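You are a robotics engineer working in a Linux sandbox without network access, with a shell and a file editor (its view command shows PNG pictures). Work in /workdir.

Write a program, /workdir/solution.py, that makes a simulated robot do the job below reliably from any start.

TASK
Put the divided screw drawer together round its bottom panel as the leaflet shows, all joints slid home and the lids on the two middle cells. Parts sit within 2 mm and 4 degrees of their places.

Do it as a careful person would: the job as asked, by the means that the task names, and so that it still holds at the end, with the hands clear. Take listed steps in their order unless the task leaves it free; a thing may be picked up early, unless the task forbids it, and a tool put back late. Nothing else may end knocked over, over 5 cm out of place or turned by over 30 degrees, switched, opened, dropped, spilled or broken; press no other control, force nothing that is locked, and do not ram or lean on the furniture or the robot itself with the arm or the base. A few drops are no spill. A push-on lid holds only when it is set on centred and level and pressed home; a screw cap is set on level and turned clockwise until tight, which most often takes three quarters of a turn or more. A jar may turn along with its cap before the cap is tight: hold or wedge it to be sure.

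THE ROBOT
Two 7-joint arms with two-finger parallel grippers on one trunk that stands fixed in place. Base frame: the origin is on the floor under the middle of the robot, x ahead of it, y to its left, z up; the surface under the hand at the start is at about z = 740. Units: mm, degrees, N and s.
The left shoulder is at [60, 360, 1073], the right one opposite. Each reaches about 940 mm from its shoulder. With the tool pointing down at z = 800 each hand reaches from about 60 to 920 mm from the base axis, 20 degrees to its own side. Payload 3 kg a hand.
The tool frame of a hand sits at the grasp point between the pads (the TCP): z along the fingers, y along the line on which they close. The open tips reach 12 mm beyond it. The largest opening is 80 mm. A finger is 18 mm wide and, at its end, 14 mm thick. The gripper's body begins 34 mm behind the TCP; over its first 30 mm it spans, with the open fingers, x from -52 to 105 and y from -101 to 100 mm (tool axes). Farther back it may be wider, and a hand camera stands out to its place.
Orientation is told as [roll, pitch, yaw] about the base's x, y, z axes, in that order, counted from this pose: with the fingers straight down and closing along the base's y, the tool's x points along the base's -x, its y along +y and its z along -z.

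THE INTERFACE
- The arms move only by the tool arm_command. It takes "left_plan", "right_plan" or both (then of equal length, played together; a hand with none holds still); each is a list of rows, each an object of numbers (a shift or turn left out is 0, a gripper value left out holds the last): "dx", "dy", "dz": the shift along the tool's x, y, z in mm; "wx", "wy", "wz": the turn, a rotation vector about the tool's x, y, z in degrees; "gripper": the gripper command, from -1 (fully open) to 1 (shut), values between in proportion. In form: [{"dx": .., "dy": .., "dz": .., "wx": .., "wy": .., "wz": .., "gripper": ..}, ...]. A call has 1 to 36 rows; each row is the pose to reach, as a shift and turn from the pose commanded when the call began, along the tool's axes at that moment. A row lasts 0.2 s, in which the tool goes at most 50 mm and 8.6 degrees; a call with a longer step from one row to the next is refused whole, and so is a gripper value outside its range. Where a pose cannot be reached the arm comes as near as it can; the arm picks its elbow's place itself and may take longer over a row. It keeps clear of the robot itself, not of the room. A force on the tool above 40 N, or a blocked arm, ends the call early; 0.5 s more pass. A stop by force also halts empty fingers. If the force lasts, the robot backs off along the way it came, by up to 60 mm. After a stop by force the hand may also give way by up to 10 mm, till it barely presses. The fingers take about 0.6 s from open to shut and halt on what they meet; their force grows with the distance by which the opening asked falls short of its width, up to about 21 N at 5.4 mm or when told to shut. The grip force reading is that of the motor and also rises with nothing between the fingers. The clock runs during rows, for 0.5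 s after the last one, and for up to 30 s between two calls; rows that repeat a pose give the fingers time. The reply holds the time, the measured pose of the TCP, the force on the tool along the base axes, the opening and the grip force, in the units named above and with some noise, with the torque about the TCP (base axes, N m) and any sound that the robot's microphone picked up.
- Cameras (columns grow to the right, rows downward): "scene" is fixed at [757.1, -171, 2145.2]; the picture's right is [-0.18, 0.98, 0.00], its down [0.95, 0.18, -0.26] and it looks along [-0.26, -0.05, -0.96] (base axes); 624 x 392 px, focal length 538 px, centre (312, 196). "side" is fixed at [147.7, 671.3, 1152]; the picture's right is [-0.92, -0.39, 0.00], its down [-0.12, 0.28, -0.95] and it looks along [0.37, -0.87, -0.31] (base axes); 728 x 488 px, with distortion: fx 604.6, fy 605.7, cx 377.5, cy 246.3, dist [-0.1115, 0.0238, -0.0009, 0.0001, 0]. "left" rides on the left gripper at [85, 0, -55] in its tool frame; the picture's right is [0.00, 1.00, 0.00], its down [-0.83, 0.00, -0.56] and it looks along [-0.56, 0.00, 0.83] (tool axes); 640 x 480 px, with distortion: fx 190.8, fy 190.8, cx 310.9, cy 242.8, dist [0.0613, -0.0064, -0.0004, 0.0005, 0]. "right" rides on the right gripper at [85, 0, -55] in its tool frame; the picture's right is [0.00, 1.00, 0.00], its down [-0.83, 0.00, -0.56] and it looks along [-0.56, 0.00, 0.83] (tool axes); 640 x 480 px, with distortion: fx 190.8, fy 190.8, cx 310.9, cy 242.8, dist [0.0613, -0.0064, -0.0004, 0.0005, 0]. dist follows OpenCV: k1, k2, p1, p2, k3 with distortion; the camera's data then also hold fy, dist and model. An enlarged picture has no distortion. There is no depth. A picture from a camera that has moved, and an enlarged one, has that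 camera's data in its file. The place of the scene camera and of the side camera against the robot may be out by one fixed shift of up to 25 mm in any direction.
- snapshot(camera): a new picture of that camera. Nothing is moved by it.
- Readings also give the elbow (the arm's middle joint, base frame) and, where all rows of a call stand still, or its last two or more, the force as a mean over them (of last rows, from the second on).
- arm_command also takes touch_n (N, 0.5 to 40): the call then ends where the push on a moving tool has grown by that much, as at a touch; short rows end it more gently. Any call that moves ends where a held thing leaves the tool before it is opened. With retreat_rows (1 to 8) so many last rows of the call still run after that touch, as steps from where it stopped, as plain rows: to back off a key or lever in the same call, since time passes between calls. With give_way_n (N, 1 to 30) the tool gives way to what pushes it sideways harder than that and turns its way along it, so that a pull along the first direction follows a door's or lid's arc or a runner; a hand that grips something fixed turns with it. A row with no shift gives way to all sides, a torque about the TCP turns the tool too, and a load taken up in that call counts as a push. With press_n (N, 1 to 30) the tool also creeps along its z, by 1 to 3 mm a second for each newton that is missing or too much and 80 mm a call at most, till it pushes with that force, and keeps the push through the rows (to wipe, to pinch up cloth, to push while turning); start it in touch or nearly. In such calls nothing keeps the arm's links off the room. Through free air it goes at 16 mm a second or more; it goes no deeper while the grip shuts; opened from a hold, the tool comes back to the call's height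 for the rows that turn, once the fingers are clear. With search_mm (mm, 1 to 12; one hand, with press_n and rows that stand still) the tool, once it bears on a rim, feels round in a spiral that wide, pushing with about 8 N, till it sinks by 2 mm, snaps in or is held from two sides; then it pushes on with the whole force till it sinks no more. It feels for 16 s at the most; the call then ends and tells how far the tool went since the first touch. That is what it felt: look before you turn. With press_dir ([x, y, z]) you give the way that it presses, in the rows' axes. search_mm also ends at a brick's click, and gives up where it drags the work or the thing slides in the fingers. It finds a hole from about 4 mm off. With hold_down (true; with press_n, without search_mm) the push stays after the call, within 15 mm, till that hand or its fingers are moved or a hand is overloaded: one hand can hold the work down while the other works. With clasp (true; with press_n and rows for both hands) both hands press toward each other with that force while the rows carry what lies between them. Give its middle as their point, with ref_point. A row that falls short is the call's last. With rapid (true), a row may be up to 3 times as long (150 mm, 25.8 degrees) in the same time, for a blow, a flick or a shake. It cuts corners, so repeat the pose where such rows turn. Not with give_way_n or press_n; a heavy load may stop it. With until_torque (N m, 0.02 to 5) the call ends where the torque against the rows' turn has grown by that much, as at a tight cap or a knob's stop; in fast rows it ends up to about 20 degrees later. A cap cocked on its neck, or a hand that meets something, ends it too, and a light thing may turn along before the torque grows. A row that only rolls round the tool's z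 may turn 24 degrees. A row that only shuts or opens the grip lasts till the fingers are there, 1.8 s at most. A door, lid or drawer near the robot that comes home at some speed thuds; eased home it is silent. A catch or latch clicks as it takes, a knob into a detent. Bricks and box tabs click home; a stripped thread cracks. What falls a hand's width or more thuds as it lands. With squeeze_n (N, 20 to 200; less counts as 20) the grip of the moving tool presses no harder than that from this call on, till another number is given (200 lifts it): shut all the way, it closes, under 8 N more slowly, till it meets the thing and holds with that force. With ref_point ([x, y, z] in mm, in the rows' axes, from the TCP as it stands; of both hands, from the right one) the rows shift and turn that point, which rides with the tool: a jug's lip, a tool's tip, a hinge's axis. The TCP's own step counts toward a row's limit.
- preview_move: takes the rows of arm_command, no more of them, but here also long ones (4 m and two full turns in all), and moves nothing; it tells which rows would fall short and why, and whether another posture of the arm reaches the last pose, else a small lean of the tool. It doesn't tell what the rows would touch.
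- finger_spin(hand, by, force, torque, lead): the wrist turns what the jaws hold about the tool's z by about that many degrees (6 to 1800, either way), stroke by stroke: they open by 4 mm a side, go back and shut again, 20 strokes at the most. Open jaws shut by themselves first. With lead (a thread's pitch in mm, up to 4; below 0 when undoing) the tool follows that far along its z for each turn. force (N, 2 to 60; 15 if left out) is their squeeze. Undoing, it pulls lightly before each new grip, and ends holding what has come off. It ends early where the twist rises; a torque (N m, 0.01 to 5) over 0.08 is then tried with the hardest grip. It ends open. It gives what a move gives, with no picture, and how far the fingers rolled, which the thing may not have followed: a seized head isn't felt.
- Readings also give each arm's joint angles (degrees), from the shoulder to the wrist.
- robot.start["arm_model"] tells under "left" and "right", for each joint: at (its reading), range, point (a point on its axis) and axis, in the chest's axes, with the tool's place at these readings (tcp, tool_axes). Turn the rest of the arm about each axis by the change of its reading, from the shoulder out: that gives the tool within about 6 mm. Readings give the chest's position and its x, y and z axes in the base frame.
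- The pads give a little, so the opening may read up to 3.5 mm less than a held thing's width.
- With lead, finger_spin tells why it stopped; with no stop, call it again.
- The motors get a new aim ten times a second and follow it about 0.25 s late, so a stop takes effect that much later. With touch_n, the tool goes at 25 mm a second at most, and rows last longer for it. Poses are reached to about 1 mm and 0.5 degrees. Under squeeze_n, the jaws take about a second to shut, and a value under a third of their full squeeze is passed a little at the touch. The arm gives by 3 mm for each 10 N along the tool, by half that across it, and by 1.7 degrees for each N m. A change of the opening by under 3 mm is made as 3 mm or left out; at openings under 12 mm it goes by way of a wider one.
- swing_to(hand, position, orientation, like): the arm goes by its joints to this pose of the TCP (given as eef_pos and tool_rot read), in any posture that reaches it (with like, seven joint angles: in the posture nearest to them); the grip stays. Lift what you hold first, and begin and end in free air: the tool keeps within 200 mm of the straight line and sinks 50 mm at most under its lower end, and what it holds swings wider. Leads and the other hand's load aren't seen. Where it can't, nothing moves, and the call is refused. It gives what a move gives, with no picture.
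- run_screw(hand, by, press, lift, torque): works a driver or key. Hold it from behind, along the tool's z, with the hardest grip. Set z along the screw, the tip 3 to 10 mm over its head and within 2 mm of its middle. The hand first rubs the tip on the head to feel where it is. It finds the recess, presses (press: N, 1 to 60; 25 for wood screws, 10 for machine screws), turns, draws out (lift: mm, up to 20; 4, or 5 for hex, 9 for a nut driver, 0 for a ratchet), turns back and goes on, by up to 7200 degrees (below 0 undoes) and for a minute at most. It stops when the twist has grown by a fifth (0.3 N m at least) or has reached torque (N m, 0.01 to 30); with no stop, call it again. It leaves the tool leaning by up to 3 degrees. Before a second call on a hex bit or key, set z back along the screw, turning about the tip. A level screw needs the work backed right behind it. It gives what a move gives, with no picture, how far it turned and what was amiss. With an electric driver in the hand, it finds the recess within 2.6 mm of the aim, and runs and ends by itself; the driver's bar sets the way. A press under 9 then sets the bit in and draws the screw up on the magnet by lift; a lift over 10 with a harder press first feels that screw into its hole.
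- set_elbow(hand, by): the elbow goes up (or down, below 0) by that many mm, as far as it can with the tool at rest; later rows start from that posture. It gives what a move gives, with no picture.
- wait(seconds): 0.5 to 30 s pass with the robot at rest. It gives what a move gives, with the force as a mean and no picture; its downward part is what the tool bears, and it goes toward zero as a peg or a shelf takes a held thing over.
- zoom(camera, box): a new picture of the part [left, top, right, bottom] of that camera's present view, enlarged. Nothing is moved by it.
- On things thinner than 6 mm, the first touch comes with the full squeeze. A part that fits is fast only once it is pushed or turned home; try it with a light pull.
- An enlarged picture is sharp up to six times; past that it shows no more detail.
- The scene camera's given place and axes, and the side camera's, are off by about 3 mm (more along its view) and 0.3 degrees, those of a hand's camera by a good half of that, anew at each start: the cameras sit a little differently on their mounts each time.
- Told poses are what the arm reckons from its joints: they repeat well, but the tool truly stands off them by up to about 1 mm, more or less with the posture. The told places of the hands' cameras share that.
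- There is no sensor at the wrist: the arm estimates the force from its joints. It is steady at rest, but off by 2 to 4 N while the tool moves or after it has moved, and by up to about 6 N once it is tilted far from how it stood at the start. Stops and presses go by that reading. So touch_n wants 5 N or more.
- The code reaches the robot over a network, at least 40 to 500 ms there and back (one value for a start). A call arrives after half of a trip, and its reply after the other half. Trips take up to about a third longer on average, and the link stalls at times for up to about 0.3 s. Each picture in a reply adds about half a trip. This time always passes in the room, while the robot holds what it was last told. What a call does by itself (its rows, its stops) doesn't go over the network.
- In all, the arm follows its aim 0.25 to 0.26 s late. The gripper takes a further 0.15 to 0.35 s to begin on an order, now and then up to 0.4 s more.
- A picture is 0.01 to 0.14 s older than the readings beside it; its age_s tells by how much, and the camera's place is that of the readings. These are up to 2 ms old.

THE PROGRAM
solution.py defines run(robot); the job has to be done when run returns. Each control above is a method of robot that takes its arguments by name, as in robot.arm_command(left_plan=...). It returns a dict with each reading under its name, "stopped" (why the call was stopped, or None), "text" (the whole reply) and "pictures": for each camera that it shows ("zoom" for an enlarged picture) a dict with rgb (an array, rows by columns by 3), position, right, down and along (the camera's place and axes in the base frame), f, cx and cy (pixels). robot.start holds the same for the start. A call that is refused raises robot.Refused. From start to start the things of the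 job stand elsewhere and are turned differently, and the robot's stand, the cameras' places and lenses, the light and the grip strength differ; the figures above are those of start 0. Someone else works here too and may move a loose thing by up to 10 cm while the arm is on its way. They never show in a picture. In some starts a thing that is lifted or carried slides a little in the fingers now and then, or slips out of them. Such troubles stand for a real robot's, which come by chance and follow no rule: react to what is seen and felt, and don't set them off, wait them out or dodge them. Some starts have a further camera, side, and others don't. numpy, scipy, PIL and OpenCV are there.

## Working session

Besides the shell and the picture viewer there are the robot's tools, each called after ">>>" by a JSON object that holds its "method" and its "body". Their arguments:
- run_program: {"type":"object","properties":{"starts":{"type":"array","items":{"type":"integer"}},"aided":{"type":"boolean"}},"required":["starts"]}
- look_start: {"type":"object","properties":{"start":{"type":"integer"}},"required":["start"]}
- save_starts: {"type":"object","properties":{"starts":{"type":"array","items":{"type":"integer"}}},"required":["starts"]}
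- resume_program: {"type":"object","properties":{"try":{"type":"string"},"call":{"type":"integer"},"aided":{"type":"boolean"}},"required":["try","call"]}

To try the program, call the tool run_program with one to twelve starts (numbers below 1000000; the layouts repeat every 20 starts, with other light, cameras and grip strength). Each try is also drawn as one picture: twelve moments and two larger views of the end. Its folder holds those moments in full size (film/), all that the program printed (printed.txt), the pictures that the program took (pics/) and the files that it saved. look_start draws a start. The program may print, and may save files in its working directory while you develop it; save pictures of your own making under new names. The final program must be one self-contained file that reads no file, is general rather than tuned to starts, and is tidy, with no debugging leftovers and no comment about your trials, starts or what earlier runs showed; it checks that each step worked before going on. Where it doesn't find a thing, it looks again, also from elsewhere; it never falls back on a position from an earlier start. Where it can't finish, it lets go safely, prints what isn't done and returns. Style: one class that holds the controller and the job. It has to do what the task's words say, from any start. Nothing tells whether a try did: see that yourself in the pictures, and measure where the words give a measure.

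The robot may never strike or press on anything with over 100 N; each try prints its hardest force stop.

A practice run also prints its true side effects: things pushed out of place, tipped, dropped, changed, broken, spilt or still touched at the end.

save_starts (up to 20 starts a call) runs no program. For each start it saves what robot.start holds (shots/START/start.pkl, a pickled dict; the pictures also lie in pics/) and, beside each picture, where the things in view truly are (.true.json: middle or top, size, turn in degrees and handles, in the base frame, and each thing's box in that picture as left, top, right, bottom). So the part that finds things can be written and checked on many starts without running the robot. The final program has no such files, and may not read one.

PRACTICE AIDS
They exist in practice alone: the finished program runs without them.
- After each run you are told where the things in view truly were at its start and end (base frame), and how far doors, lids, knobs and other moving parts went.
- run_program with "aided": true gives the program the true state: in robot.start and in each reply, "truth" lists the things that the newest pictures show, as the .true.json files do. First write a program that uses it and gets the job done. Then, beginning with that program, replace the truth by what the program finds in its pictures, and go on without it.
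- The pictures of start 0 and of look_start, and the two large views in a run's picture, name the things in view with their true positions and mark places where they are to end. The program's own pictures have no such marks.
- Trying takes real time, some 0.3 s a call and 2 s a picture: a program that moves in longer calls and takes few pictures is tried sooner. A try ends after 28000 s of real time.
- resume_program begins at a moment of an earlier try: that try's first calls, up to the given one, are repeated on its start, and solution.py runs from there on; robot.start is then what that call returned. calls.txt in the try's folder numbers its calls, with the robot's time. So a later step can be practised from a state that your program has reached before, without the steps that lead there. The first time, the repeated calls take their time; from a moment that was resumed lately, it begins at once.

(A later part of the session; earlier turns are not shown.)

View /workdir/pics/m1.png

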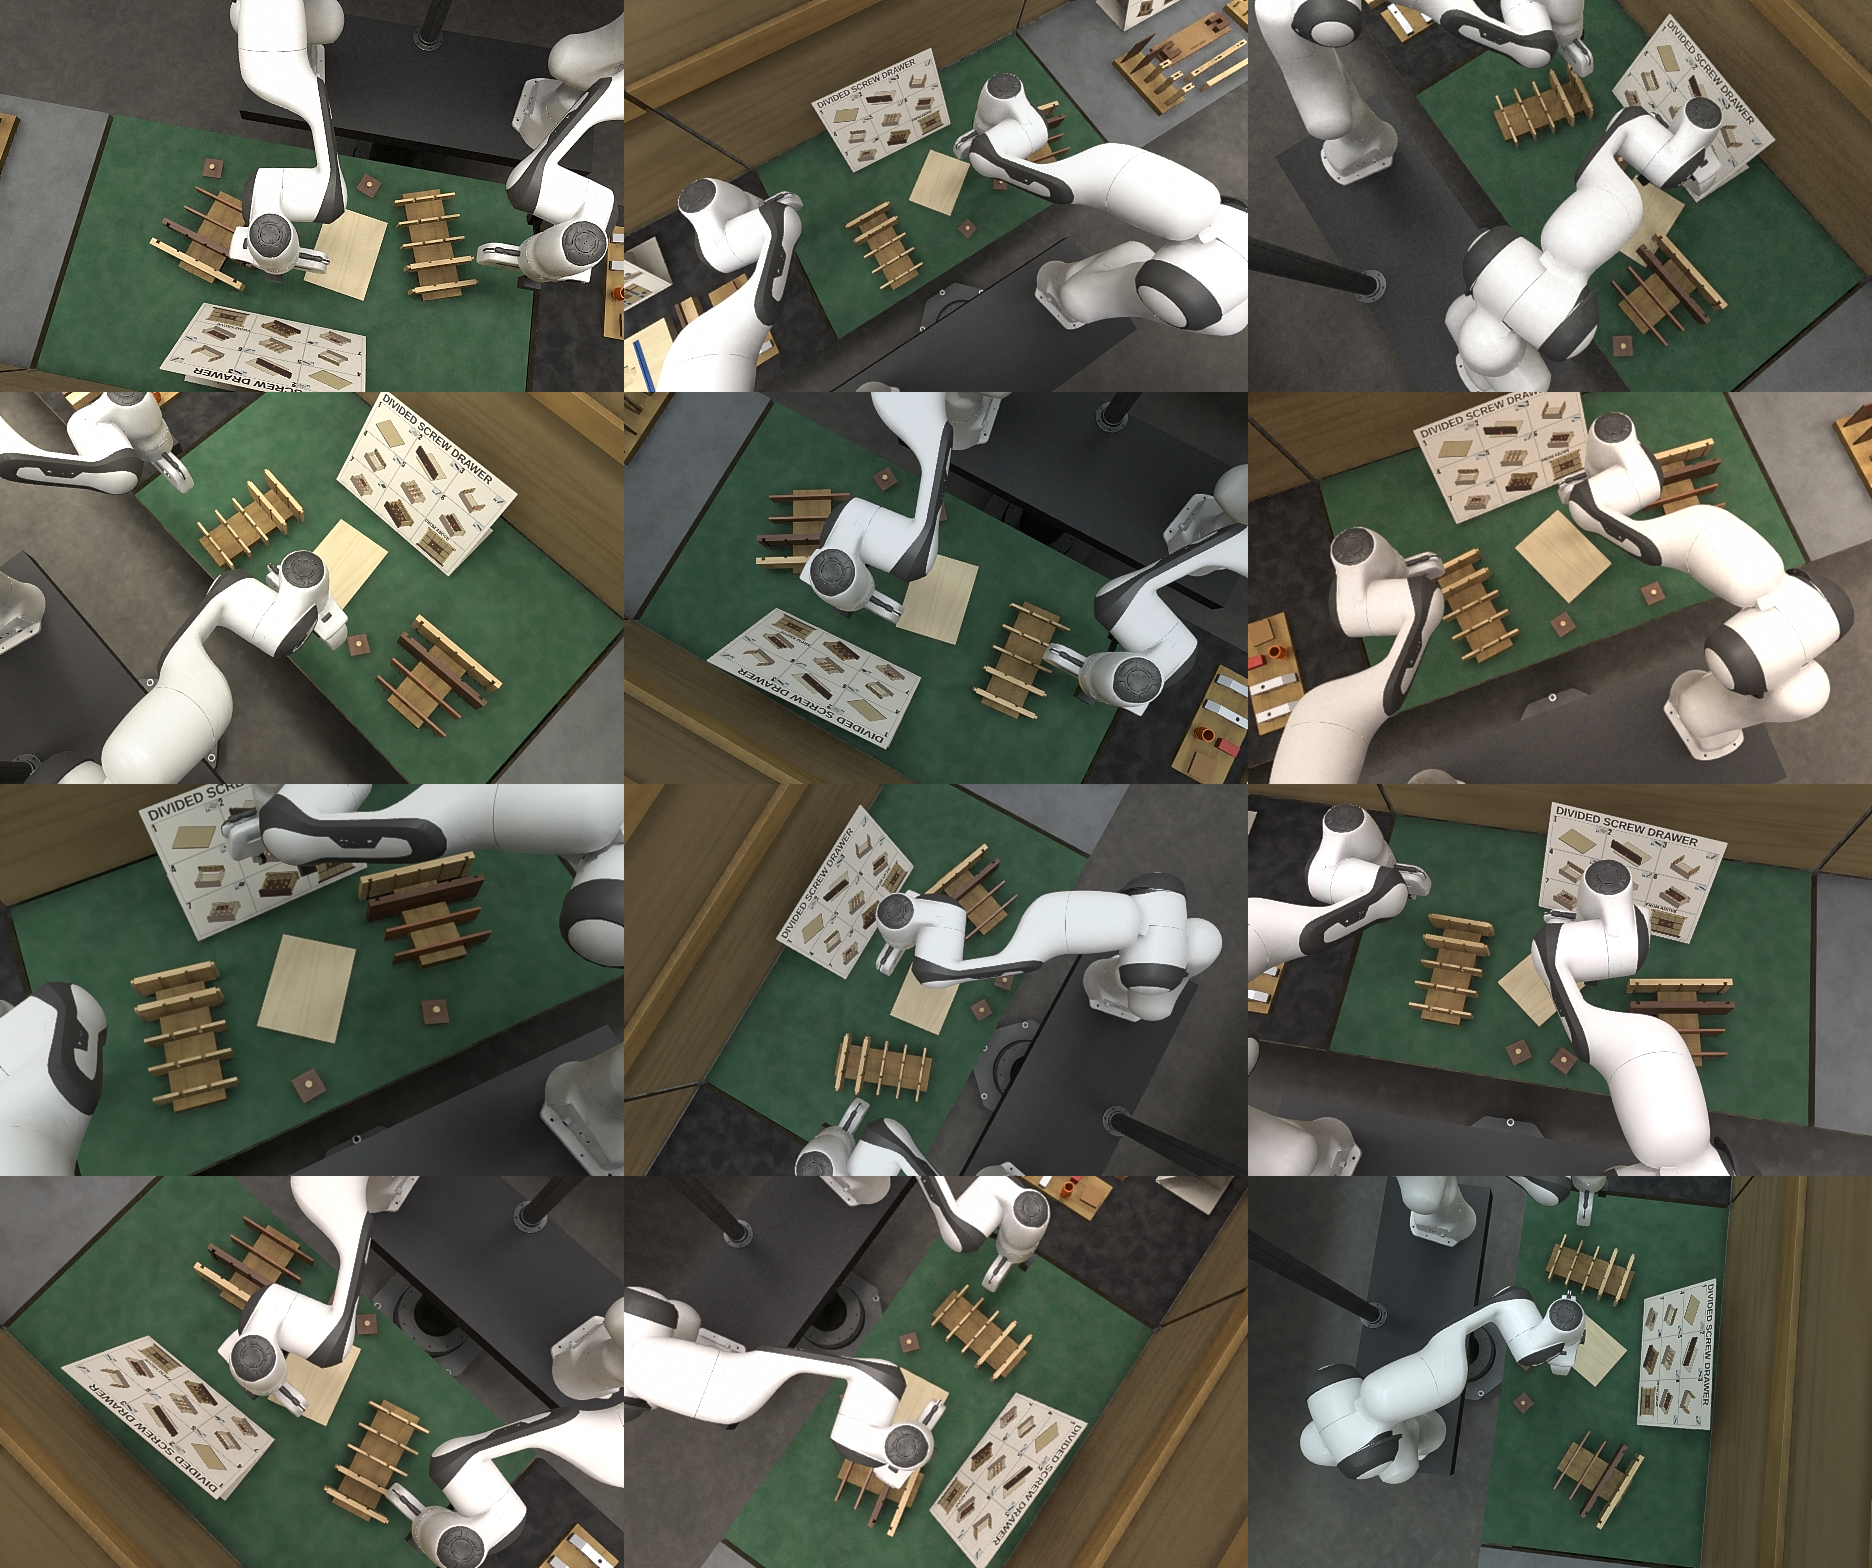

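```bash
cd /workdir; sed -n 130,340p truth_all.txt | grep -v "divider\|drawer side" ; cat > solution.py <<'EOF'
import numpy as np
from scipy.spatial.transform import Rotation as Rot
R0=np.diag([-1.,1,-1])
def rot(rpy): return Rot.from_euler('xyz',rpy,degrees=True).as_matrix()@R0
def run(robot):
    print(robot.start['text'])
    r=robot.swing_to(hand='right',position=[600,-253,1010],orientation=[0,-10,0])
    print(r['text'], r.keys())
    r=robot.snapshot(camera='right')
    print(r['text'], r.keys(), r['pictures'].keys())
    for box in [[160,120,480,360],[200,150,320,240],[320,150,440,240],[200,230,320,320],[320,230,440,320]]:
        r=robot.zoom(camera='right',box=box)
        print(r['text'], {k:(v if k!='rgb' else v.shape) for k,v in r['pictures']['zoom'].items()})
    r=robot.zoom(camera='scene',box=[160,290,370,392])
    print(r['text'], {k:(v if k!='rgb' else v.shape) for k,v in r['pictures']['zoom'].items()})
    r=robot.zoom(camera='scene',box=[390,180,490,310])
    print(r['text'], {k:(v if k!='rgb' else v.shape) for k,v in r['pictures']['zoom'].items()})
    r=robot.zoom(camera='side',box=[200,290,460,440])
    print(r['text'], {k:(v if k!='rgb' else v.shape) for k,v in r['pictures']['zoom'].items()})
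    r=robot.arm_command(right_plan=[{'dz':-10}])
    print(r['text'], r.keys(), r['pictures'].keys())
EOF
```

```text
== 8 ['scene', 'right', 'left', 'side'] [635.1, 265.1, 987.7] [540.9, -209.5, 1078.3] [0.1, -0.0, 1073.0] [ 118.5 -195.9 2098.9] 538.5 190.8
    drawer back [580.0, -434.0, 784.0] [254.0, 16.0, 72.0] 99.0 0
    drawer bottom panel [565.0, -103.0, 743.0] [215.0, 162.0, 6.0] 142.0 0
    five-slot stand [542.0, 145.0, 752.0] [100.0, 282.0, 24.0] -91.0 0
    four-slot stand [494.0, -448.0, 752.0] [100.0, 224.0, 24.0] -81.0 0
    screw drawer leaflet [836.0, -262.0, 873.0] [420.0, 193.0, 265.0] -96.0 0
    walnut cell lid [354.0, -176.0, 752.0] [52.0, 52.0, 25.0] -118.0 0
    walnut cell lid [357.0, -61.0, 752.0] [52.0, 52.0, 25.0] -55.0 0
    walnut drawer front [523.0, -443.0, 784.0] [254.0, 16.0, 72.0] -81.0 0
== 9 ['scene', 'right', 'left', 'side'] [614.3, 260.2, 976.2] [621.4, -165.3, 1014.1] [-0.0, -0.2, 1072.9] [ 652.9  -29.5 2108.9] 538.5 190.8
    backer insert [608.0, 655.0, 760.0] [56.0, 56.0, 12.0] -86.0 0
    drawer back [515.0, -395.0, 784.0] [254.0, 16.0, 72.0] 100.0 0
    drawer bottom panel [527.0, -126.0, 743.0] [215.0, 162.0, 6.0] 19.0 0
    five-slot stand [579.0, 131.0, 752.0] [100.0, 282.0, 24.0] -74.0 0
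    four-slot stand [430.0, -410.0, 752.0] [100.0, 224.0, 24.0] -80.0 0
    screw drawer leaflet [828.0, -287.0, 873.0] [420.0, 193.0, 265.0] -86.0 0
    walnut cell lid [343.0, -209.0, 752.0] [52.0, 52.0, 25.0] 108.0 0
    walnut cell lid [343.0, -117.0, 752.0] [52.0, 52.0, 25.0] -133.0 0
    walnut drawer front [458.0, -405.0, 784.0] [254.0, 16.0, 72.0] -80.0 0
== 10 ['scene', 'right', 'left', 'side'] [577.2, 297.6, 989.9] [639.3, -193.2, 1064.9] [-0.2, 0.1, 1072.8] [ 649.6 -158.3 2117. ] 464.4 190.8
    drawer back [696.0, -322.0, 784.0] [254.0, 16.0, 72.0] 102.0 0
    drawer bottom panel [570.0, -152.0, 743.0] [215.0, 162.0, 6.0] 96.0 0
    five-slot stand [612.0, 157.0, 752.0] [100.0, 282.0, 24.0] -97.0 0
    four-slot stand [611.0, -341.0, 752.0] [100.0, 224.0, 24.0] -78.0 0
    screw drawer leaflet [886.0, -138.0, 873.0] [420.0, 193.0, 265.0] -93.0 0
    walnut cell lid [413.0, -217.0, 752.0] [52.0, 52.0, 25.0] 146.0 0
    walnut cell lid [457.0, 20.0, 752.0] [52.0, 52.0, 25.0] -129.0 0
    walnut drawer front [640.0, -334.0, 784.0] [254.0, 16.0, 72.0] -78.0 0
== 11 ['scene', 'right', 'left', 'side'] [495.6, 348.1, 1024.5] [481.5, -59.1, 1041.0] [0.0, -0.0, 1072.9] [ 477.2 -281.  2244.8] 454.4 190.8
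    drawer back [704.0, -467.0, 784.0] [254.0, 16.0, 72.0] 64.0 0
    drawer bottom panel [555.0, -24.0, 743.0] [215.0, 162.0, 6.0] -35.0 0
    five-slot stand [537.0, 230.0, 752.0] [100.0, 282.0, 24.0] -104.0 0
    screw drawer leaflet [834.0, -45.0, 873.0] [420.0, 193.0, 265.0] -88.0 0
    walnut cell lid [361.0, -92.0, 752.0] [52.0, 52.0, 25.0] 145.0 0
    walnut cell lid [370.0, -232.0, 752.0] [52.0, 52.0, 25.0] 139.0 0
    walnut drawer front [652.0, -442.0, 784.0] [254.0, 16.0, 72.0] -116.0 0
== 12 ['scene', 'right', 'left', 'side'] [554.7, 249.1, 1031.0] [512.6, -206.0, 1027.2] [0.1, 0.1, 1073.0] [ 266.    20.6 1748.4] 367.0 190.8
    drawer back [537.0, -440.0, 784.0] [254.0, 16.0, 72.0] 122.0 0
    drawer bottom panel [605.0, -177.0, 743.0] [215.0, 162.0, 6.0] -43.0 0
    five-slot stand [559.0, 140.0, 752.0] [100.0, 282.0, 24.0] -97.0 0
    four-slot stand [463.0, -486.0, 752.0] [100.0, 224.0, 24.0] -58.0 0
    screw drawer leaflet [860.0, -227.0, 873.0] [420.0, 193.0, 265.0] -88.0 0
    walnut cell lid [366.0, -186.0, 752.0] [52.0, 52.0, 25.0] -53.0 0
    walnut cell lid [497.0, 13.0, 752.0] [52.0, 52.0, 25.0] 80.0 0
    walnut drawer front [488.0, -471.0, 784.0] [254.0, 16.0, 72.0] -58.0 0
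== 13 ['scene', 'right', 'left', 'side'] [549.4, 233.0, 1002.7] [564.1, -280.1, 1037.2] [0.1, 0.0, 1073.1] [ 228.3   38.8 1775.6] 359.1 190.8
    drawer back [529.0, -390.0, 784.0] [254.0, 16.0, 72.0] 81.0 0
    drawer bottom panel [504.0, -189.0, 743.0] [215.0, 162.0, 6.0] -126.0 0
    five-slot stand [442.0, 158.0, 752.0] [100.0, 282.0, 24.0] -108.0 0
    four-slot stand [443.0, -376.0, 752.0] [100.0, 224.0, 24.0] -99.0 0
    screw drawer leaflet [802.0, 8.0, 873.0] [420.0, 193.0, 265.0] -93.0 0
    walnut cell lid [280.0, -440.0, 752.0] [52.0, 52.0, 25.0] -4.0 0
    walnut cell lid [360.0, 10.0, 752.0] [52.0, 52.0, 25.0] -85.0 0
    walnut drawer front [472.0, -381.0, 784.0] [254.0, 16.0, 72.0] -99.0 0
== 14 ['scene', 'right', 'left', 'side'] [480.4, 187.0, 1076.5] [466.1, -246.6, 1004.3] [-0.0, -0.1, 1073.2] [ 271.9 -223.2 1756.7] 507.7 190.8
    drawer back [600.0, -446.0, 784.0] [254.0, 16.0, 72.0] 76.0 0
    drawer bottom panel [568.0, -148.0, 743.0] [215.0, 162.0, 6.0] 146.0 0
    five-slot stand [536.0, 77.0, 752.0] [100.0, 282.0, 24.0] -89.0 0
    four-slot stand [516.0, -425.0, 752.0] [100.0, 224.0, 24.0] -104.0 0
    screw drawer leaflet [833.0, -168.0, 873.0] [420.0, 193.0, 265.0] -89.0 0
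    walnut cell lid [328.0, -350.0, 752.0] [52.0, 52.0, 25.0] -81.0 0
    walnut cell lid [382.0, -231.0, 752.0] [52.0, 52.0, 25.0] 119.0 0
    walnut drawer front [544.0, -432.0, 784.0] [254.0, 16.0, 72.0] -104.0 0
== 15 ['scene', 'right', 'left', 'side'] [489.0, 183.1, 1035.3] [522.7, -271.0, 981.6] [0.1, 0.1, 1073.0] [ 297.5   15.2 1836.9] 332.6 190.8
    drawer back [667.0, -618.0, 784.0] [254.0, 16.0, 72.0] 61.0 0
    drawer bottom panel [544.0, -266.0, 743.0] [215.0, 162.0, 6.0] -92.0 0
    five-slot stand [508.0, 65.0, 752.0] [100.0, 282.0, 24.0] -108.0 0
    four-slot stand [590.0, -576.0, 752.0] [100.0, 224.0, 24.0] -119.0 0
    screw drawer leaflet [839.0, -126.0, 873.0] [420.0, 193.0, 265.0] -87.0 0
    walnut cell lid [350.0, -157.0, 752.0] [52.0, 52.0, 25.0] 125.0 0
    walnut cell lid [398.0, -533.0, 752.0] [52.0, 52.0, 25.0] -13.0 0
    walnut drawer front [616.0, -590.0, 784.0] [254.0, 16.0, 72.0] -119.0 0
== 16 ['scene', 'right', 'left', 'side'] [644.8, 208.6, 1053.3] [567.1, -267.6, 1005.3] [0.1, -0.2, 1073.0] [ 442.2  -94.6 1840.5] 319.6 190.8
    drawer back [535.0, -495.0, 784.0] [254.0, 16.0, 72.0] 83.0 0
    drawer bottom panel [521.0, -192.0, 743.0] [215.0, 162.0, 6.0] 45.0 0
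    five-slot stand [518.0, 131.0, 752.0] [100.0, 282.0, 24.0] -99.0 0
    four-slot stand [449.0, -485.0, 752.0] [100.0, 224.0, 24.0] -97.0 0
    screw drawer leaflet [822.0, -88.0, 873.0] [420.0, 193.0, 265.0] -102.0 0
    walnut cell lid [328.0, -154.0, 752.0] [52.0, 52.0, 25.0] -18.0 0
    walnut cell lid [332.0, -285.0, 752.0] [52.0, 52.0, 25.0] 117.0 0
    walnut drawer front [477.0, -488.0, 784.0] [254.0, 16.0, 72.0] -97.0 0
== 17 ['scene', 'right', 'left', 'side'] [515.5, 183.8, 1048.4] [524.9, -266.7, 976.9] [0.1, 0.0, 1073.2] [  83.7 -468.7 2142.4] 538.5 190.8
    drawer back [468.0, -617.0, 784.0] [254.0, 16.0, 72.0] 61.0 0
    drawer bottom panel [518.0, -162.0, 743.0] [215.0, 162.0, 6.0] -99.0 0
    five-slot stand [439.0, 60.0, 752.0] [100.0, 282.0, 24.0] -81.0 0
    four-slot stand [392.0, -575.0, 752.0] [100.0, 224.0, 24.0] -119.0 0
    screw drawer leaflet [764.0, -123.0, 873.0] [420.0, 193.0, 265.0] -88.0 0
    walnut cell lid [283.0, -110.0, 752.0] [52.0, 52.0, 25.0] 85.0 0
    walnut cell lid [431.0, -354.0, 752.0] [52.0, 52.0, 25.0] 131.0 0
    walnut drawer front [417.0, -589.0, 784.0] [254.0, 16.0, 72.0] -119.0 0
== 18 ['scene', 'right', 'left', 'side'] [590.3, 304.4, 1015.3] [495.7, -242.6, 1014.5] [-0.1, 0.1, 1073.1] [ 547.7 -108.4 2238.3] 486.8 190.8
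    backer insert [558.0, 655.0, 760.0] [56.0, 56.0, 12.0] -86.0 0
    drawer back [645.0, -536.0, 784.0] [254.0, 16.0, 72.0] 84.0 0
    drawer bottom panel [540.0, -143.0, 743.0] [215.0, 162.0, 6.0] -114.0 0
    five-slot stand [497.0, 117.0, 752.0] [100.0, 282.0, 24.0] -86.0 0
    four-slot stand [559.0, -526.0, 752.0] [100.0, 224.0, 24.0] -96.0 0
    screw drawer leaflet [802.0, -149.0, 873.0] [420.0, 193.0, 265.0] -89.0 0
    walnut cell lid [323.0, -421.0, 752.0] [52.0, 52.0, 25.0] 103.0 0
    walnut cell lid [342.0, -104.0, 752.0] [52.0, 52.0, 25.0] -86.0 0
    walnut drawer front [587.0, -529.0, 784.0] [254.0, 16.0, 72.0] -96.0 0
== 19 ['scene', 'right', 'left', 'side'] [494.8, 355.7, 994.3] [597.4, -140.1, 1003.6] [-0.0, -0.0, 1073.0] [ 324.4  -15.3 1830.1] 417.0 190.8
    drawer back [715.0, -397.0, 784.0] [254.0, 16.0, 72.0] 79.0 0
    drawer bottom panel [591.0, -64.0, 743.0] [215.0, 162.0, 6.0] 98.0 0
    five-slot stand [584.0, 172.0, 752.0] [100.0, 282.0, 24.0] -96.0 0
    four-slot stand [630.0, -381.0, 752.0] [100.0, 224.0, 24.0] -101.0 0
    hold-down arm [514.0, 698.0, 768.0] [109.0, 24.0, 32.0] -90.0 0
    screw drawer leaflet [903.0, -219.0, 873.0] [420.0, 193.0, 265.0] -89.0 0
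    walnut cell lid [410.0, -260.0, 752.0] [52.0, 52.0, 25.0] -155.0 0
    walnut cell lid [423.0, -165.0, 752.0] [52.0, 52.0, 25.0] -126.0 0
    walnut drawer front [658.0, -386.0, 784.0] [254.0, 16.0, 72.0] -101.0 0
```

>>> {"method": "run_program", "body": {"starts": [0], "aided": true}}

```text
start 0: the program ran to its end; ended at 4 s after 11 calls; force stops 0; side effects: none; picture: runs/002_start0/film.png
truly, at the start (base frame, mm): drawer bottom panel middle [503.0, -127.0, 743.0], turned 172.0 degrees; walnut drawer front middle [558.0, -474.0, 784.0], turned -106.0 degrees; drawer back middle [614.0, -490.0, 784.0], turned 74.0 degrees; dovetailed drawer side middle [499.0, 104.0, 784.0], turned 109.0 degrees; long divider middle [447.0, -443.0, 771.0], turned -106.0 degrees; walnut cell lid middle [317.0, -98.0, 752.0], turned 159.0 degrees; dovetailed drawer side middle [554.0, 123.0, 784.0], turned 109.0 degrees; long divider middle [502.0, -459.0, 771.0], turned -106.0 degrees; walnut cell lid middle [347.0, -522.0, 752.0], turned 3.0 degrees; short divider middle [334.0, 48.0, 771.0], turned -71.0 degrees; short divider middle [389.0, 67.0, 771.0], turned -71.0 degrees; short divider middle [444.0, 86.0, 771.0], turned -71.0 degrees; screw drawer leaflet middle [800.0, -253.0, 873.0], turned -91.0 degrees; five-slot stand middle [444.0, 86.0, 752.0], turned -71.0 degrees; four-slot stand middle [530.0, -466.0, 752.0], turned -106.0 degrees
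truly, at the end (base frame, mm): drawer bottom panel middle [503.0, -127.0, 743.0], turned 172.0 degrees; walnut drawer front middle [558.0, -474.0, 784.0], turned -106.0 degrees; drawer back middle [614.0, -490.0, 784.0], turned 74.0 degrees; dovetailed drawer side middle [499.0, 104.0, 784.0], turned 109.0 degrees; long divider middle [447.0, -443.0, 771.0], turned -106.0 degrees; walnut cell lid middle [317.0, -98.0, 752.0], turned 159.0 degrees; dovetailed drawer side middle [554.0, 123.0, 784.0], turned 109.0 degrees; long divider middle [502.0, -459.0, 771.0], turned -106.0 degrees; walnut cell lid middle [347.0, -522.0, 752.0], turned 3.0 degrees; short divider middle [334.0, 48.0, 771.0], turned -71.0 degrees; short divider middle [389.0, 67.0, 771.0], turned -71.0 degrees; short divider middle [444.0, 86.0, 771.0], turned -71.0 degrees; screw drawer leaflet middle [800.0, -253.0, 873.0], turned -91.0 degrees; five-slot stand middle [444.0, 86.0, 752.0], turned -71.0 degrees; four-slot stand middle [530.0, -466.0, 752.0], turned -106.0 degrees
: 1026.6, 'cx': 588.3, 'cy': 68.5, 'age_s': 0.036, 'rgb': (480, 640, 3)}
5.38 times; it has an f, cx and cy of its own {'position': array([ 506.6, -254.5, 1051.3]), 'right': array([2.e-03, 1.e+00, 1.e-04]), 'down': array([ 0.7197, -0.0015,  0.6943]), 'along': array([ 0.6943, -0.0013, -0.7197]), 'f': 1026.6, 'cx': -42.5, 'cy': 68.5, 'age_s': 0.04, 'rgb': (480, 640, 3)}
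2.97 times; it has an f, cx and cy of its own {'position': array([ 757.1, -171. , 2145.2]), 'right': array([-0.1846,  0.9828,  0.    ]), 'down': array([ 0.9484,  0.1782, -0.2622]), 'along': array([-0.2577, -0.0484, -0.965 ]), 'f': 1600.1, 'cx': 451.7, 'cy': -190.4, 'age_s': 0.021, 'rgb': (392, 624, 3)}
3.02 times; it has an f, cx and cy of its own {'position': array([ 757.1, -171. , 2145.2]), 'right': array([-0.1846,  0.9828,  0.    ]), 'down': array([ 0.9484,  0.1782, -0.2622]), 'along': array([-0.2577, -0.0484, -0.965 ]), 'f': 1623.8, 'cx': -74.0, 'cy': 48.2, 'age_s': 0.015, 'rgb': (392, 624, 3)}
2.75 times; it has an f, cx and cy of its own {'position': array([ 147.7,  671.3, 1152. ]), 'right': array([-0.9195, -0.3931,  0.    ]), 'down': array([-0.1216,  0.2843, -0.951 ]), 'along': array([ 0.3739, -0.8744, -0.3092]), 'f': 1660.3, 'cx': 498.2, 'cy': -88.9, 'age_s': 0.039, 'rgb': (485, 728, 3)}
clock: 3.5
left_eef_pos: [514.9, 224.3, 1017.4]
left_tool_rot: [0.0, 0.0, -0.1]
left_contact_force: [-0.1, -0.8, 1.1]
left_ft_torque: [0.05, -0.08, 0.04]
left_finger_gap: 80.2
left_grasp_force: 0.1
left_joint angles: [11.5, -8.7, 5.1, 136.9, 1.0, 51.7, 15.8]
left_elbow: [91.0, 346.1, 1398.0]
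right_eef_pos: [598.8, -252.4, 1019.9]
right_tool_rot: [0.1, -9.8, -0.1]
right_contact_force: [-0.1, -1.6, 0.0]
right_ft_torque: [0.16, -0.05, -0.06]
right_finger_gap: 80.2
right_grasp_force: 0.0
right_joint angles: [6.8, -0.6, 4.9, 130.1, -2.8, 40.9, 13.6]
right_elbow: [138.0, -343.8, 1390.1]
right joints allow a turn about the tool's z of: [100.0, -220.0]
chest position: [0.1, -0.1, 1073.0]
chest axes: [[1.0, 0.0, -0.0001], [0.0, 1.0, 0.0], [0.0001, 0.0, 1.0]] dict_keys(['stopped', 'text', 'clock', 'left_eef_pos', 'left_tool_rot', 'left_contact_force', 'left_ft_torque', 'left_finger_gap', 'left_grasp_force', 'left_joint angles', 'left_elbow', 'right_eef_pos', 'right_tool_rot', 'right_contact_force', 'right_ft_torque', 'right_finger_gap', 'right_grasp_force', 'right_joint angles', 'right_elbow', "right joints allow a turn about the tool's z of", 'chest position', 'chest axes', 'truth', 'pictures']) dict_keys([])
```

```bash
cd /workdir; ls -R runs/002_start0; cat runs/002_start0/calls.txt; cat runs/002_start0/printed.txt | cut -c1-400 | head -80
```

```text
runs/002_start0:
calls.txt
film
film.png
pics
printed.txt
solution.py

runs/002_start0/film:
00_0s.png
01_0s.png
02_0s.png
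03_0s.png
04_0s.png
05_0s.png
06_4s.png
07_4s.png
08_4s.png
09_4s.png
10_4s.png
11_4s.png

runs/002_start0/pics:
000_left.json
000_left.png
000_right.json
000_right.png
000_scene.json
000_scene.png
000_side.json
000_side.png
002_right.json
002_right.png
003_zoom.json
003_zoom.png
004_zoom.json
004_zoom.png
005_zoom.json
005_zoom.png
006_zoom.json
006_zoom.png
007_zoom.json
007_zoom.png
008_zoom.json
008_zoom.png
009_zoom.json
009_zoom.png
010_zoom.json
010_zoom.png
1 1.2 s swing_to
2 1.3 s snapshot
3 1.5 s zoom
4 1.6 s zoom
5 1.8 s zoom
6 2.0 s zoom
7 2.1 s zoom
8 2.3 s zoom
9 2.5 s zoom
10 2.6 s zoom
11 3.5 s arm_command
clock: 0.0
left_eef_pos: [514.7, 224.3, 1017.5]
left_tool_rot: [0.0, 0.0, -0.1]
left_contact_force: [0.0, 0.0, 0.0]
left_ft_torque: [0.0, 0.0, 0.0]
left_finger_gap: 80.2
left_grasp_force: 0.1
left_joint angles: [11.5, -8.7, 5.1, 136.9, 0.9, 51.7, 15.9]
left_elbow: [91.0, 346.1, 1398.0]
right_eef_pos: [592.3, -269.3, 1000.6]
right_tool_rot: [0.0, 0.0, 0.0]
right_contact_force: [0.0, 0.0, 0.0]
right_ft_torque: [0.0, 0.0, 0.0]
right_finger_gap: 80.2
right_grasp_force: 0.1
right_joint angles: [5.7, 3.4, 4.0, 125.4, -0.3, 51.2, 9.9]
right_elbow: [160.0, -343.9, 1384.0]
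chest position: [0.0, -0.1, 1073.0]
chest axes: [[1.0, 0.0, 0.0], [0.0, 1.0, 0.0], [0.0, 0.0, 1.0]]
clock: 1.2
left_eef_pos: [514.8, 224.3, 1017.4]
left_tool_rot: [0.0, 0.0, -0.1]
left_contact_force: [0.6, 0.1, 0.6]
left_ft_torque: [0.01, 0.01, 0.02]
left_finger_gap: 80.2
left_grasp_force: 0.0
left_joint angles: [11.5, -8.7, 5.1, 136.9, 1.0, 51.7, 15.8]
left_elbow: [91.0, 346.1, 1398.0]
right_eef_pos: [599.9, -253.0, 1010.4]
right_tool_rot: [0.1, -9.8, -0.1]
right_contact_force: [-0.3, 0.2, -0.3]
right_ft_torque: [-0.05, -0.1, -0.11]
right_finger_gap: 80.2
right_grasp_force: 0.1
right_joint angles: [6.7, 0.4, 4.8, 130.4, -3.0, 39.6, 13.8]
right_elbow: [143.2, -343.2, 1387.9]
chest position: [0.1, -0.1, 1073.0]
chest axes: [[1.0, 0.0, -0.0001], [0.0, 1.0, 0.0], [0.0001, 0.0, 1.0]] dict_keys(['stopped', 'text', 'clock', 'left_eef_pos', 'left_tool_rot', 'left_contact_force', 'left_ft_torque', 'left_finger_gap', 'left_grasp_force', 'left_joint angles', 'left_elbow', 'right_eef_pos', 'right_tool_rot', 'right_contact_force', 'right_ft_torque', 'right_finger_gap', 'right_grasp_force', 'right_joint angles', 'ri
taken dict_keys(['stopped', 'text', 'taken', 'truth', 'pictures']) dict_keys(['right'])
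2.05 times; it has an f, cx and cy of its own {'position': array([ 506.6, -254.4, 1051.3]), 'right': array([2.e-03, 1.e+00, 1.e-04]), 'down': array([ 0.7194, -0.0015,  0.6946]), 'along': array([ 0.6946, -0.0012, -0.7194]), 'f': 390.2, 'cx': 303.4, 'cy': 245.2, 'age_s': 0.034, 'rgb': (480, 640, 3)}
5.41 times; it has an f, cx and cy of its own {'position': array([ 506.6, -254.4, 1051.3]), 'right': array([2.e-03, 1.e+00, 1.e-04]), 'down': array([ 0.7195, -0.0015,  0.6945]), 'along': array([ 0.6945, -0.0013, -0.7195]), 'f': 1031.9, 'cx': 589.7, 'cy': 494.6, 'age_s': 0.028, 'rgb': (480, 640, 3)}
5.41 times; it has an f, cx and cy of its own {'position': array([ 506.6, -254.5, 1051.3]), 'right': array([2.e-03, 1.e+00, 1.e-04]), 'down': array([ 0.7196, -0.0016,  0.6944]), 'along': array([ 0.6944, -0.0013, -0.7196]), 'f': 1031.9, 'cx': -44.4, 'cy': 494.6, 'age_s': 0.022, 'rgb': (480, 640, 3)}
5.38 times; it has an f, cx and cy of its own {'position': array([ 506.6, -254.5, 1051.3]), 'right': array([2.e-03, 1.e+00, 1.e-04]), 'down': array([ 0.7197, -0.0015,  0.6943]), 'along': array([ 0.6943, -0.0013, -0.7197]), 'f': 1026.6, 'cx': 588.3, 'cy': 68.5, 'age_s': 0.036, 'rgb': (480, 640, 3)}
5.38 times; it has an f, cx and cy of its own {'position': array([ 506.6, -254.5, 1051.3]), 'right': array([2.e-03, 1.e+00, 1.e-04]), 'down': array([ 0.7197, -0.0015,  0.6943]), 'along': array([ 0.6943, -0.0013, -0.7197]), 'f': 1026.6, 'cx': -42.5, 'cy': 68.5, 'age_s': 0.04, 'rgb': (480, 640, 3)}
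2.97 times; it has an f, cx and cy of its own {'position': array([ 757.1, -171. , 2145.2]), 'right': array([-0.1846,  0.9828,  0.    ]), 'down': array([ 0.9484,  0.1782, -0.2622]), 'along': array([-0.2577, -0.0484, -0.965 ]), 'f': 1600.1, 'cx': 451.7, 'cy': -190.4, 'age_s': 0.021, 'rgb': (392, 624, 3)}
3.02 times; it has an f, cx and cy of its own {'position': array([ 757.1, -171. , 2145.2]), 'right': array([-0.1846,  0.9828,  0.    ]), 'down': array([ 0.9484,  0.1782, -0.2622]), 'along': array([-0.2577, -0.0484, -0.965 ]), 'f': 1623.8, 'cx': -74.0, 'cy': 48.2, 'age_s': 0.015, 'rgb': (392, 624, 3)}
2.75 times; it has an f, cx and cy of its own {'position': array([ 147.7,  671.3, 1152. ]), 'right': array([-0.9195, -0.3931,  0.    ]), 'down': array([-0.1216,  0.2843, -0.951 ]), 'along': array([ 0.3739, -0.8744, -0.3092]), 'f': 1660.3, 'cx': 498.2, 'cy': -88.9, 'age_s': 0.039, 'rgb': (485, 728, 3)}
clock: 3.5
left_eef_pos: [514.9, 224.3, 1017.4]
left_tool_rot: [0.0, 0.0, -0.1]
left_contact_force: [-0.1, -0.8, 1.1]
left_ft_torque: [0.05, -0.08, 0.04]
left_finger_gap: 80.2
left_grasp_force: 0.1
left_joint angles: [11.5, -8.7, 5.1, 136.9, 1.0, 51.7, 15.8]
left_elbow: [91.0, 346.1, 1398.0]
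right_eef_pos: [598.8, -252.4, 1019.9]
right_tool_rot: [0.1, -9.8, -0.1]
right_contact_force: [-0.1, -1.6, 0.0]
right_ft_torque: [0.16, -0.05, -0.06]
right_finger_gap: 80.2
right_grasp_force: 0.0
right_joint angles: [6.8, -0.6, 4.9, 130.1, -2.8, 40.9, 13.6]
right_elbow: [138.0, -343.8, 1390.1]
right joints allow a turn about the tool's z of: [100.0, -220.0]
chest position: [0.1, -0.1, 1073.0]
chest axes: [[1.0, 0.0, -0.0001], [0.0, 1.0, 0.0], [0.0001, 0.0, 1.0]] dict_keys(['stopped', 'text', 'clock', 'left_eef_pos', 'left_tool_rot', 'left_contact_force', 'left_ft_torque', 'left_finger_gap', 'left_grasp_force', 'left_joint angles', 'left_elbow', 'right_eef_pos', 'right_tool_rot', 'right_contact_force', 'right_ft_torque', 'right_finger_gap', 'right_grasp_force', 'right_joint angles', 'ri
```

View /workdir/runs/002_start0/pics/003_zoom.png

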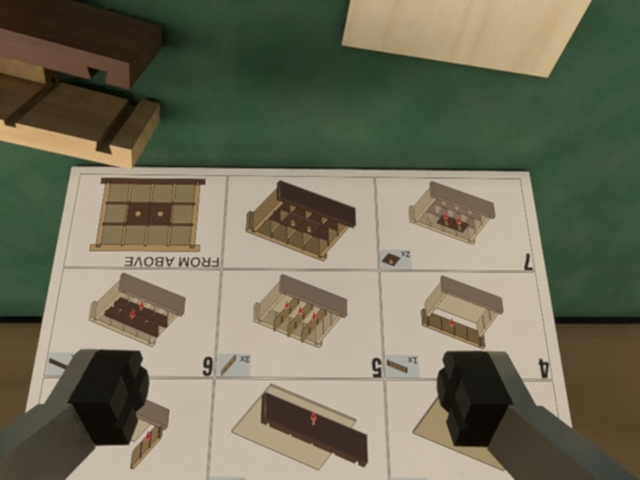

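View /workdir/runs/002_start0/pics/010_zoom.png

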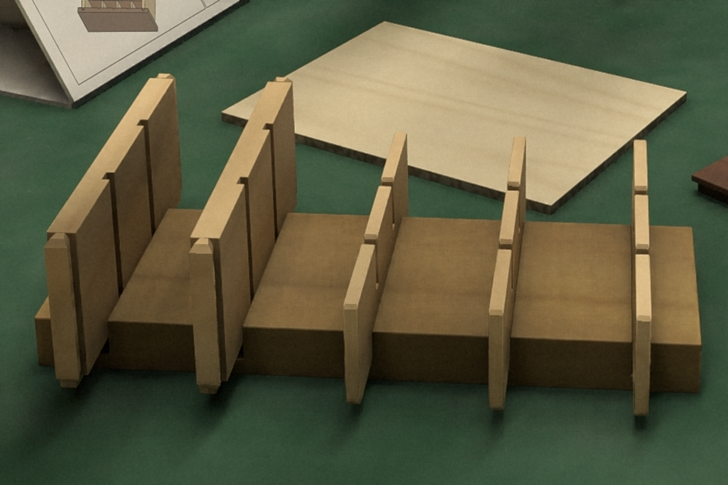

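View /workdir/runs/002_start0/film.png

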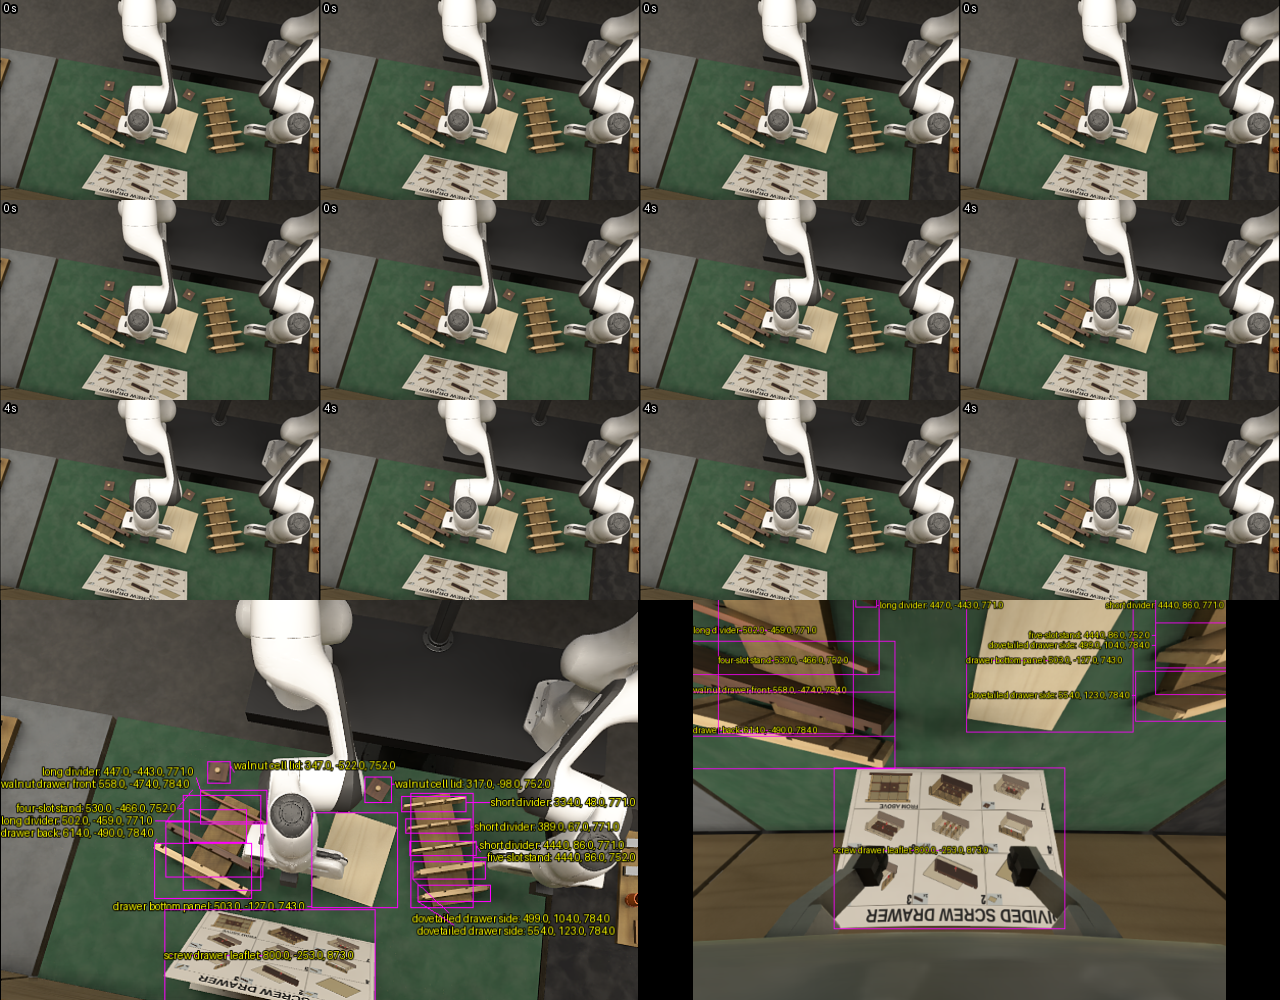

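```bash
cd /workdir; cat > solution.py <<'EOF'
import numpy as np, cv2, os, sys, pickle
from scipy.spatial.transform import Rotation as Rot
R0=np.diag([-1.,1,-1])
def rot(rpy): return Rot.from_euler('xyz',rpy,degrees=True).as_matrix()@R0
def proj(p,P):
    Rm=np.array([p['right'],p['down'],p['along']]); q=(np.atleast_2d(P)-p['position'])@Rm.T
    x=q[:,:2]/q[:,2:]
    if 'dist' in p:
        k1,k2,p1,p2,k3=p['dist']; r2=(x**2).sum(1,keepdims=True); x=x*(1+k1*r2+k2*r2**2)
    return x*p['f']+[p['cx'],p['cy']]
def run(robot):
    print(os.getcwd(), os.listdir('.'), os.path.exists('/workdir/truth_all.txt'))
    def zoomat(h,p,P,w=107):
        u,v=proj(p,np.array(P,float))[0]
        u=np.clip(u,w/2,640-w/2); v=np.clip(v,w*.375,480-w*.375)
        r=robot.zoom(camera=h,box=[u-w/2,v-w*.375,u+w/2,v+w*.375])
        return r['pictures']['zoom']
    for row,(x,z) in enumerate([(822,938),(778,862),(734,785)]):
        for col,y in enumerate([-118,-253,-388]):
            R=rot([0,-25,0]); cam=np.array([x,y,z])+np.array([-.82,0,.57])*260
            tcp=cam-R@[85,0,-55]
            r=robot.swing_to(hand='right',position=list(tcp),orientation=[0,-25,0])
            p=robot.snapshot(camera='right')['pictures']['right']
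            zoomat('right',p,[x,y,z],125)
    print(r['truth'])
EOF
```

```text
(no output)
```

>>> {"method": "run_program", "body": {"starts": [0], "aided": true}}

```text
start 0: the program ran to its end; ended at 19 s after 27 calls; force stops 0; side effects: none; picture: runs/003_start0/film.png
truly, at the start (base frame, mm): drawer bottom panel middle [503.0, -127.0, 743.0], turned 172.0 degrees; walnut drawer front middle [558.0, -474.0, 784.0], turned -106.0 degrees; drawer back middle [614.0, -490.0, 784.0], turned 74.0 degrees; dovetailed drawer side middle [499.0, 104.0, 784.0], turned 109.0 degrees; long divider middle [447.0, -443.0, 771.0], turned -106.0 degrees; walnut cell lid middle [317.0, -98.0, 752.0], turned 159.0 degrees; dovetailed drawer side middle [554.0, 123.0, 784.0], turned 109.0 degrees; long divider middle [502.0, -459.0, 771.0], turned -106.0 degrees; walnut cell lid middle [347.0, -522.0, 752.0], turned 3.0 degrees; short divider middle [334.0, 48.0, 771.0], turned -71.0 degrees; short divider middle [389.0, 67.0, 771.0], turned -71.0 degrees; short divider middle [444.0, 86.0, 771.0], turned -71.0 degrees; screw drawer leaflet middle [800.0, -253.0, 873.0], turned -91.0 degrees; five-slot stand middle [444.0, 86.0, 752.0], turned -71.0 degrees; four-slot stand middle [530.0, -466.0, 752.0], turned -106.0 degrees
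truly, at the end (base frame, mm): drawer bottom panel middle [503.0, -127.0, 743.0], turned 172.0 degrees; walnut drawer front middle [558.0, -474.0, 784.0], turned -106.0 degrees; drawer back middle [614.0, -490.0, 784.0], turned 74.0 degrees; dovetailed drawer side middle [499.0, 104.0, 784.0], turned 109.0 degrees; long divider middle [447.0, -443.0, 771.0], turned -106.0 degrees; walnut cell lid middle [317.0, -98.0, 752.0], turned 159.0 degrees; dovetailed drawer side middle [554.0, 123.0, 784.0], turned 109.0 degrees; long divider middle [502.0, -459.0, 771.0], turned -106.0 degrees; walnut cell lid middle [347.0, -522.0, 752.0], turned 3.0 degrees; short divider middle [334.0, 48.0, 771.0], turned -71.0 degrees; short divider middle [389.0, 67.0, 771.0], turned -71.0 degrees; short divider middle [444.0, 86.0, 771.0], turned -71.0 degrees; four-slot stand middle [530.0, -466.0, 752.0], turned -106.0 degrees; screw drawer leaflet middle [800.0, -253.0, 873.0], turned -91.0 degrees; five-slot stand middle [444.0, 86.0, 752.0], turned -71.0 degrees
/workdir/runs/003_start0 ['.link', 'solution.py', 'printed.txt', 'pics'] True
[{'name': 'drawer bottom panel', 'centre': [503.0, -127.0, 743.0], 'size': [215.0, 162.0, 6.0], 'yaw': 172.0, 'tilt': 0, 'foot_top_z': [740.0, 746.0]}, {'name': 'walnut drawer front', 'centre': [558.0, -474.0, 784.0], 'size': [254.0, 16.0, 72.0], 'yaw': -106.0, 'tilt': 0, 'foot_top_z': [748.0, 820.0]}, {'name': 'drawer back', 'centre': [614.0, -490.0, 784.0], 'size': [254.0, 16.0, 72.0], 'yaw': 74.0, 'tilt': 0, 'foot_top_z': [748.0, 820.0]}, {'name': 'dovetailed drawer side', 'centre': [499.0, 104.0, 784.0], 'size': [166.0, 12.0, 72.0], 'yaw': 109.0, 'tilt': 0, 'foot_top_z': [748.0, 820.0]}, {'name': 'long divider', 'centre': [447.0, -443.0, 771.0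], 'size': [212.0, 6.0, 46.0], 'yaw': -106.0, 'tilt': 0, 'foot_top_z': [748.0, 794.0]}, {'name': 'walnut cell lid', 'centre': [317.0, -98.0, 752.0], 'size': [52.0, 52.0, 25.0], 'yaw': 159.0, 'tilt': 0, 'foot_top_z': [740.0, 765.0]}, {'name': 'dovetailed drawer side', 'centre': [554.0, 123.0, 784.0], 'size': [166.0, 12.0, 72.0], 'yaw': 109.0, 'tilt': 0, 'foot_top_z': [748.0, 820.0]}, {'name': 'long divider', 'centre': [502.0, -459.0, 771.0], 'size': [212.0, 6.0, 46.0], 'yaw': -106.0, 'tilt': 0, 'foot_top_z': [748.0, 794.0]}, {'name': 'walnut cell lid', 'centre': [347.0, -522.0, 752.0], 'size': [52.0, 52.0, 25.0], 'yaw': 3.0, 'tilt': 0, 'foot_top_z': [740.0, 765.0]}, {'name': 'short divider', 'centre': [334.0, 48.0, 771.0], 'size': [159.0, 6.0, 46.0], 'yaw': -71.0, 'tilt': 0, 'foot_top_z': [748.0, 794.0]}, {'name': 'short divider', 'centre': [389.0, 67.0, 771.0], 'size': [159.0, 6.0, 46.0], 'yaw': -71.0, 'tilt': 0, 'foot_top_z': [748.0, 794.0]}, {'name': 'short divider', 'centre': [444.0, 86.0, 771.0], 'size': [159.0, 6.0, 46.0], 'yaw': -71.0, 'tilt': 0, 'foot_top_z': [748.0, 794.0]}, {'name': 'four-slot stand', 'centre': [530.0, -466.0, 752.0], 'size': [100.0, 224.0, 24.0], 'yaw': -106.0, 'tilt': 0, 'foot_top_z': [740.0, 764.0]}, {'name': 'screw drawer leaflet', 'centre': [800.0, -253.0, 873.0], 'size': [420.0, 193.0, 265.0], 'yaw': -91.0, 'tilt': 0, 'foot_top_z': [740.0, 1005.0]}, {'name': 'five-slot stand', 'centre': [444.0, 86.0, 752.0], 'size': [100.0, 282.0, 24.0], 'yaw': -71.0, 'tilt': 0, 'foot_top_z': [740.0, 764.0]}]
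```

```bash
cd /workdir; python3 -c "
from PIL import Image
import glob
fs=sorted(glob.glob('runs/003_start0/pics/*zoom.png'))
W=Image.new('RGB',(640*3,480*3))
for i,f in enumerate(fs):
    W.paste(Image.open(f).rotate(180),((i%3)*640,(i//3)*480))
W.save('pics/leaf.png')
"
```

```text
(no output)
```

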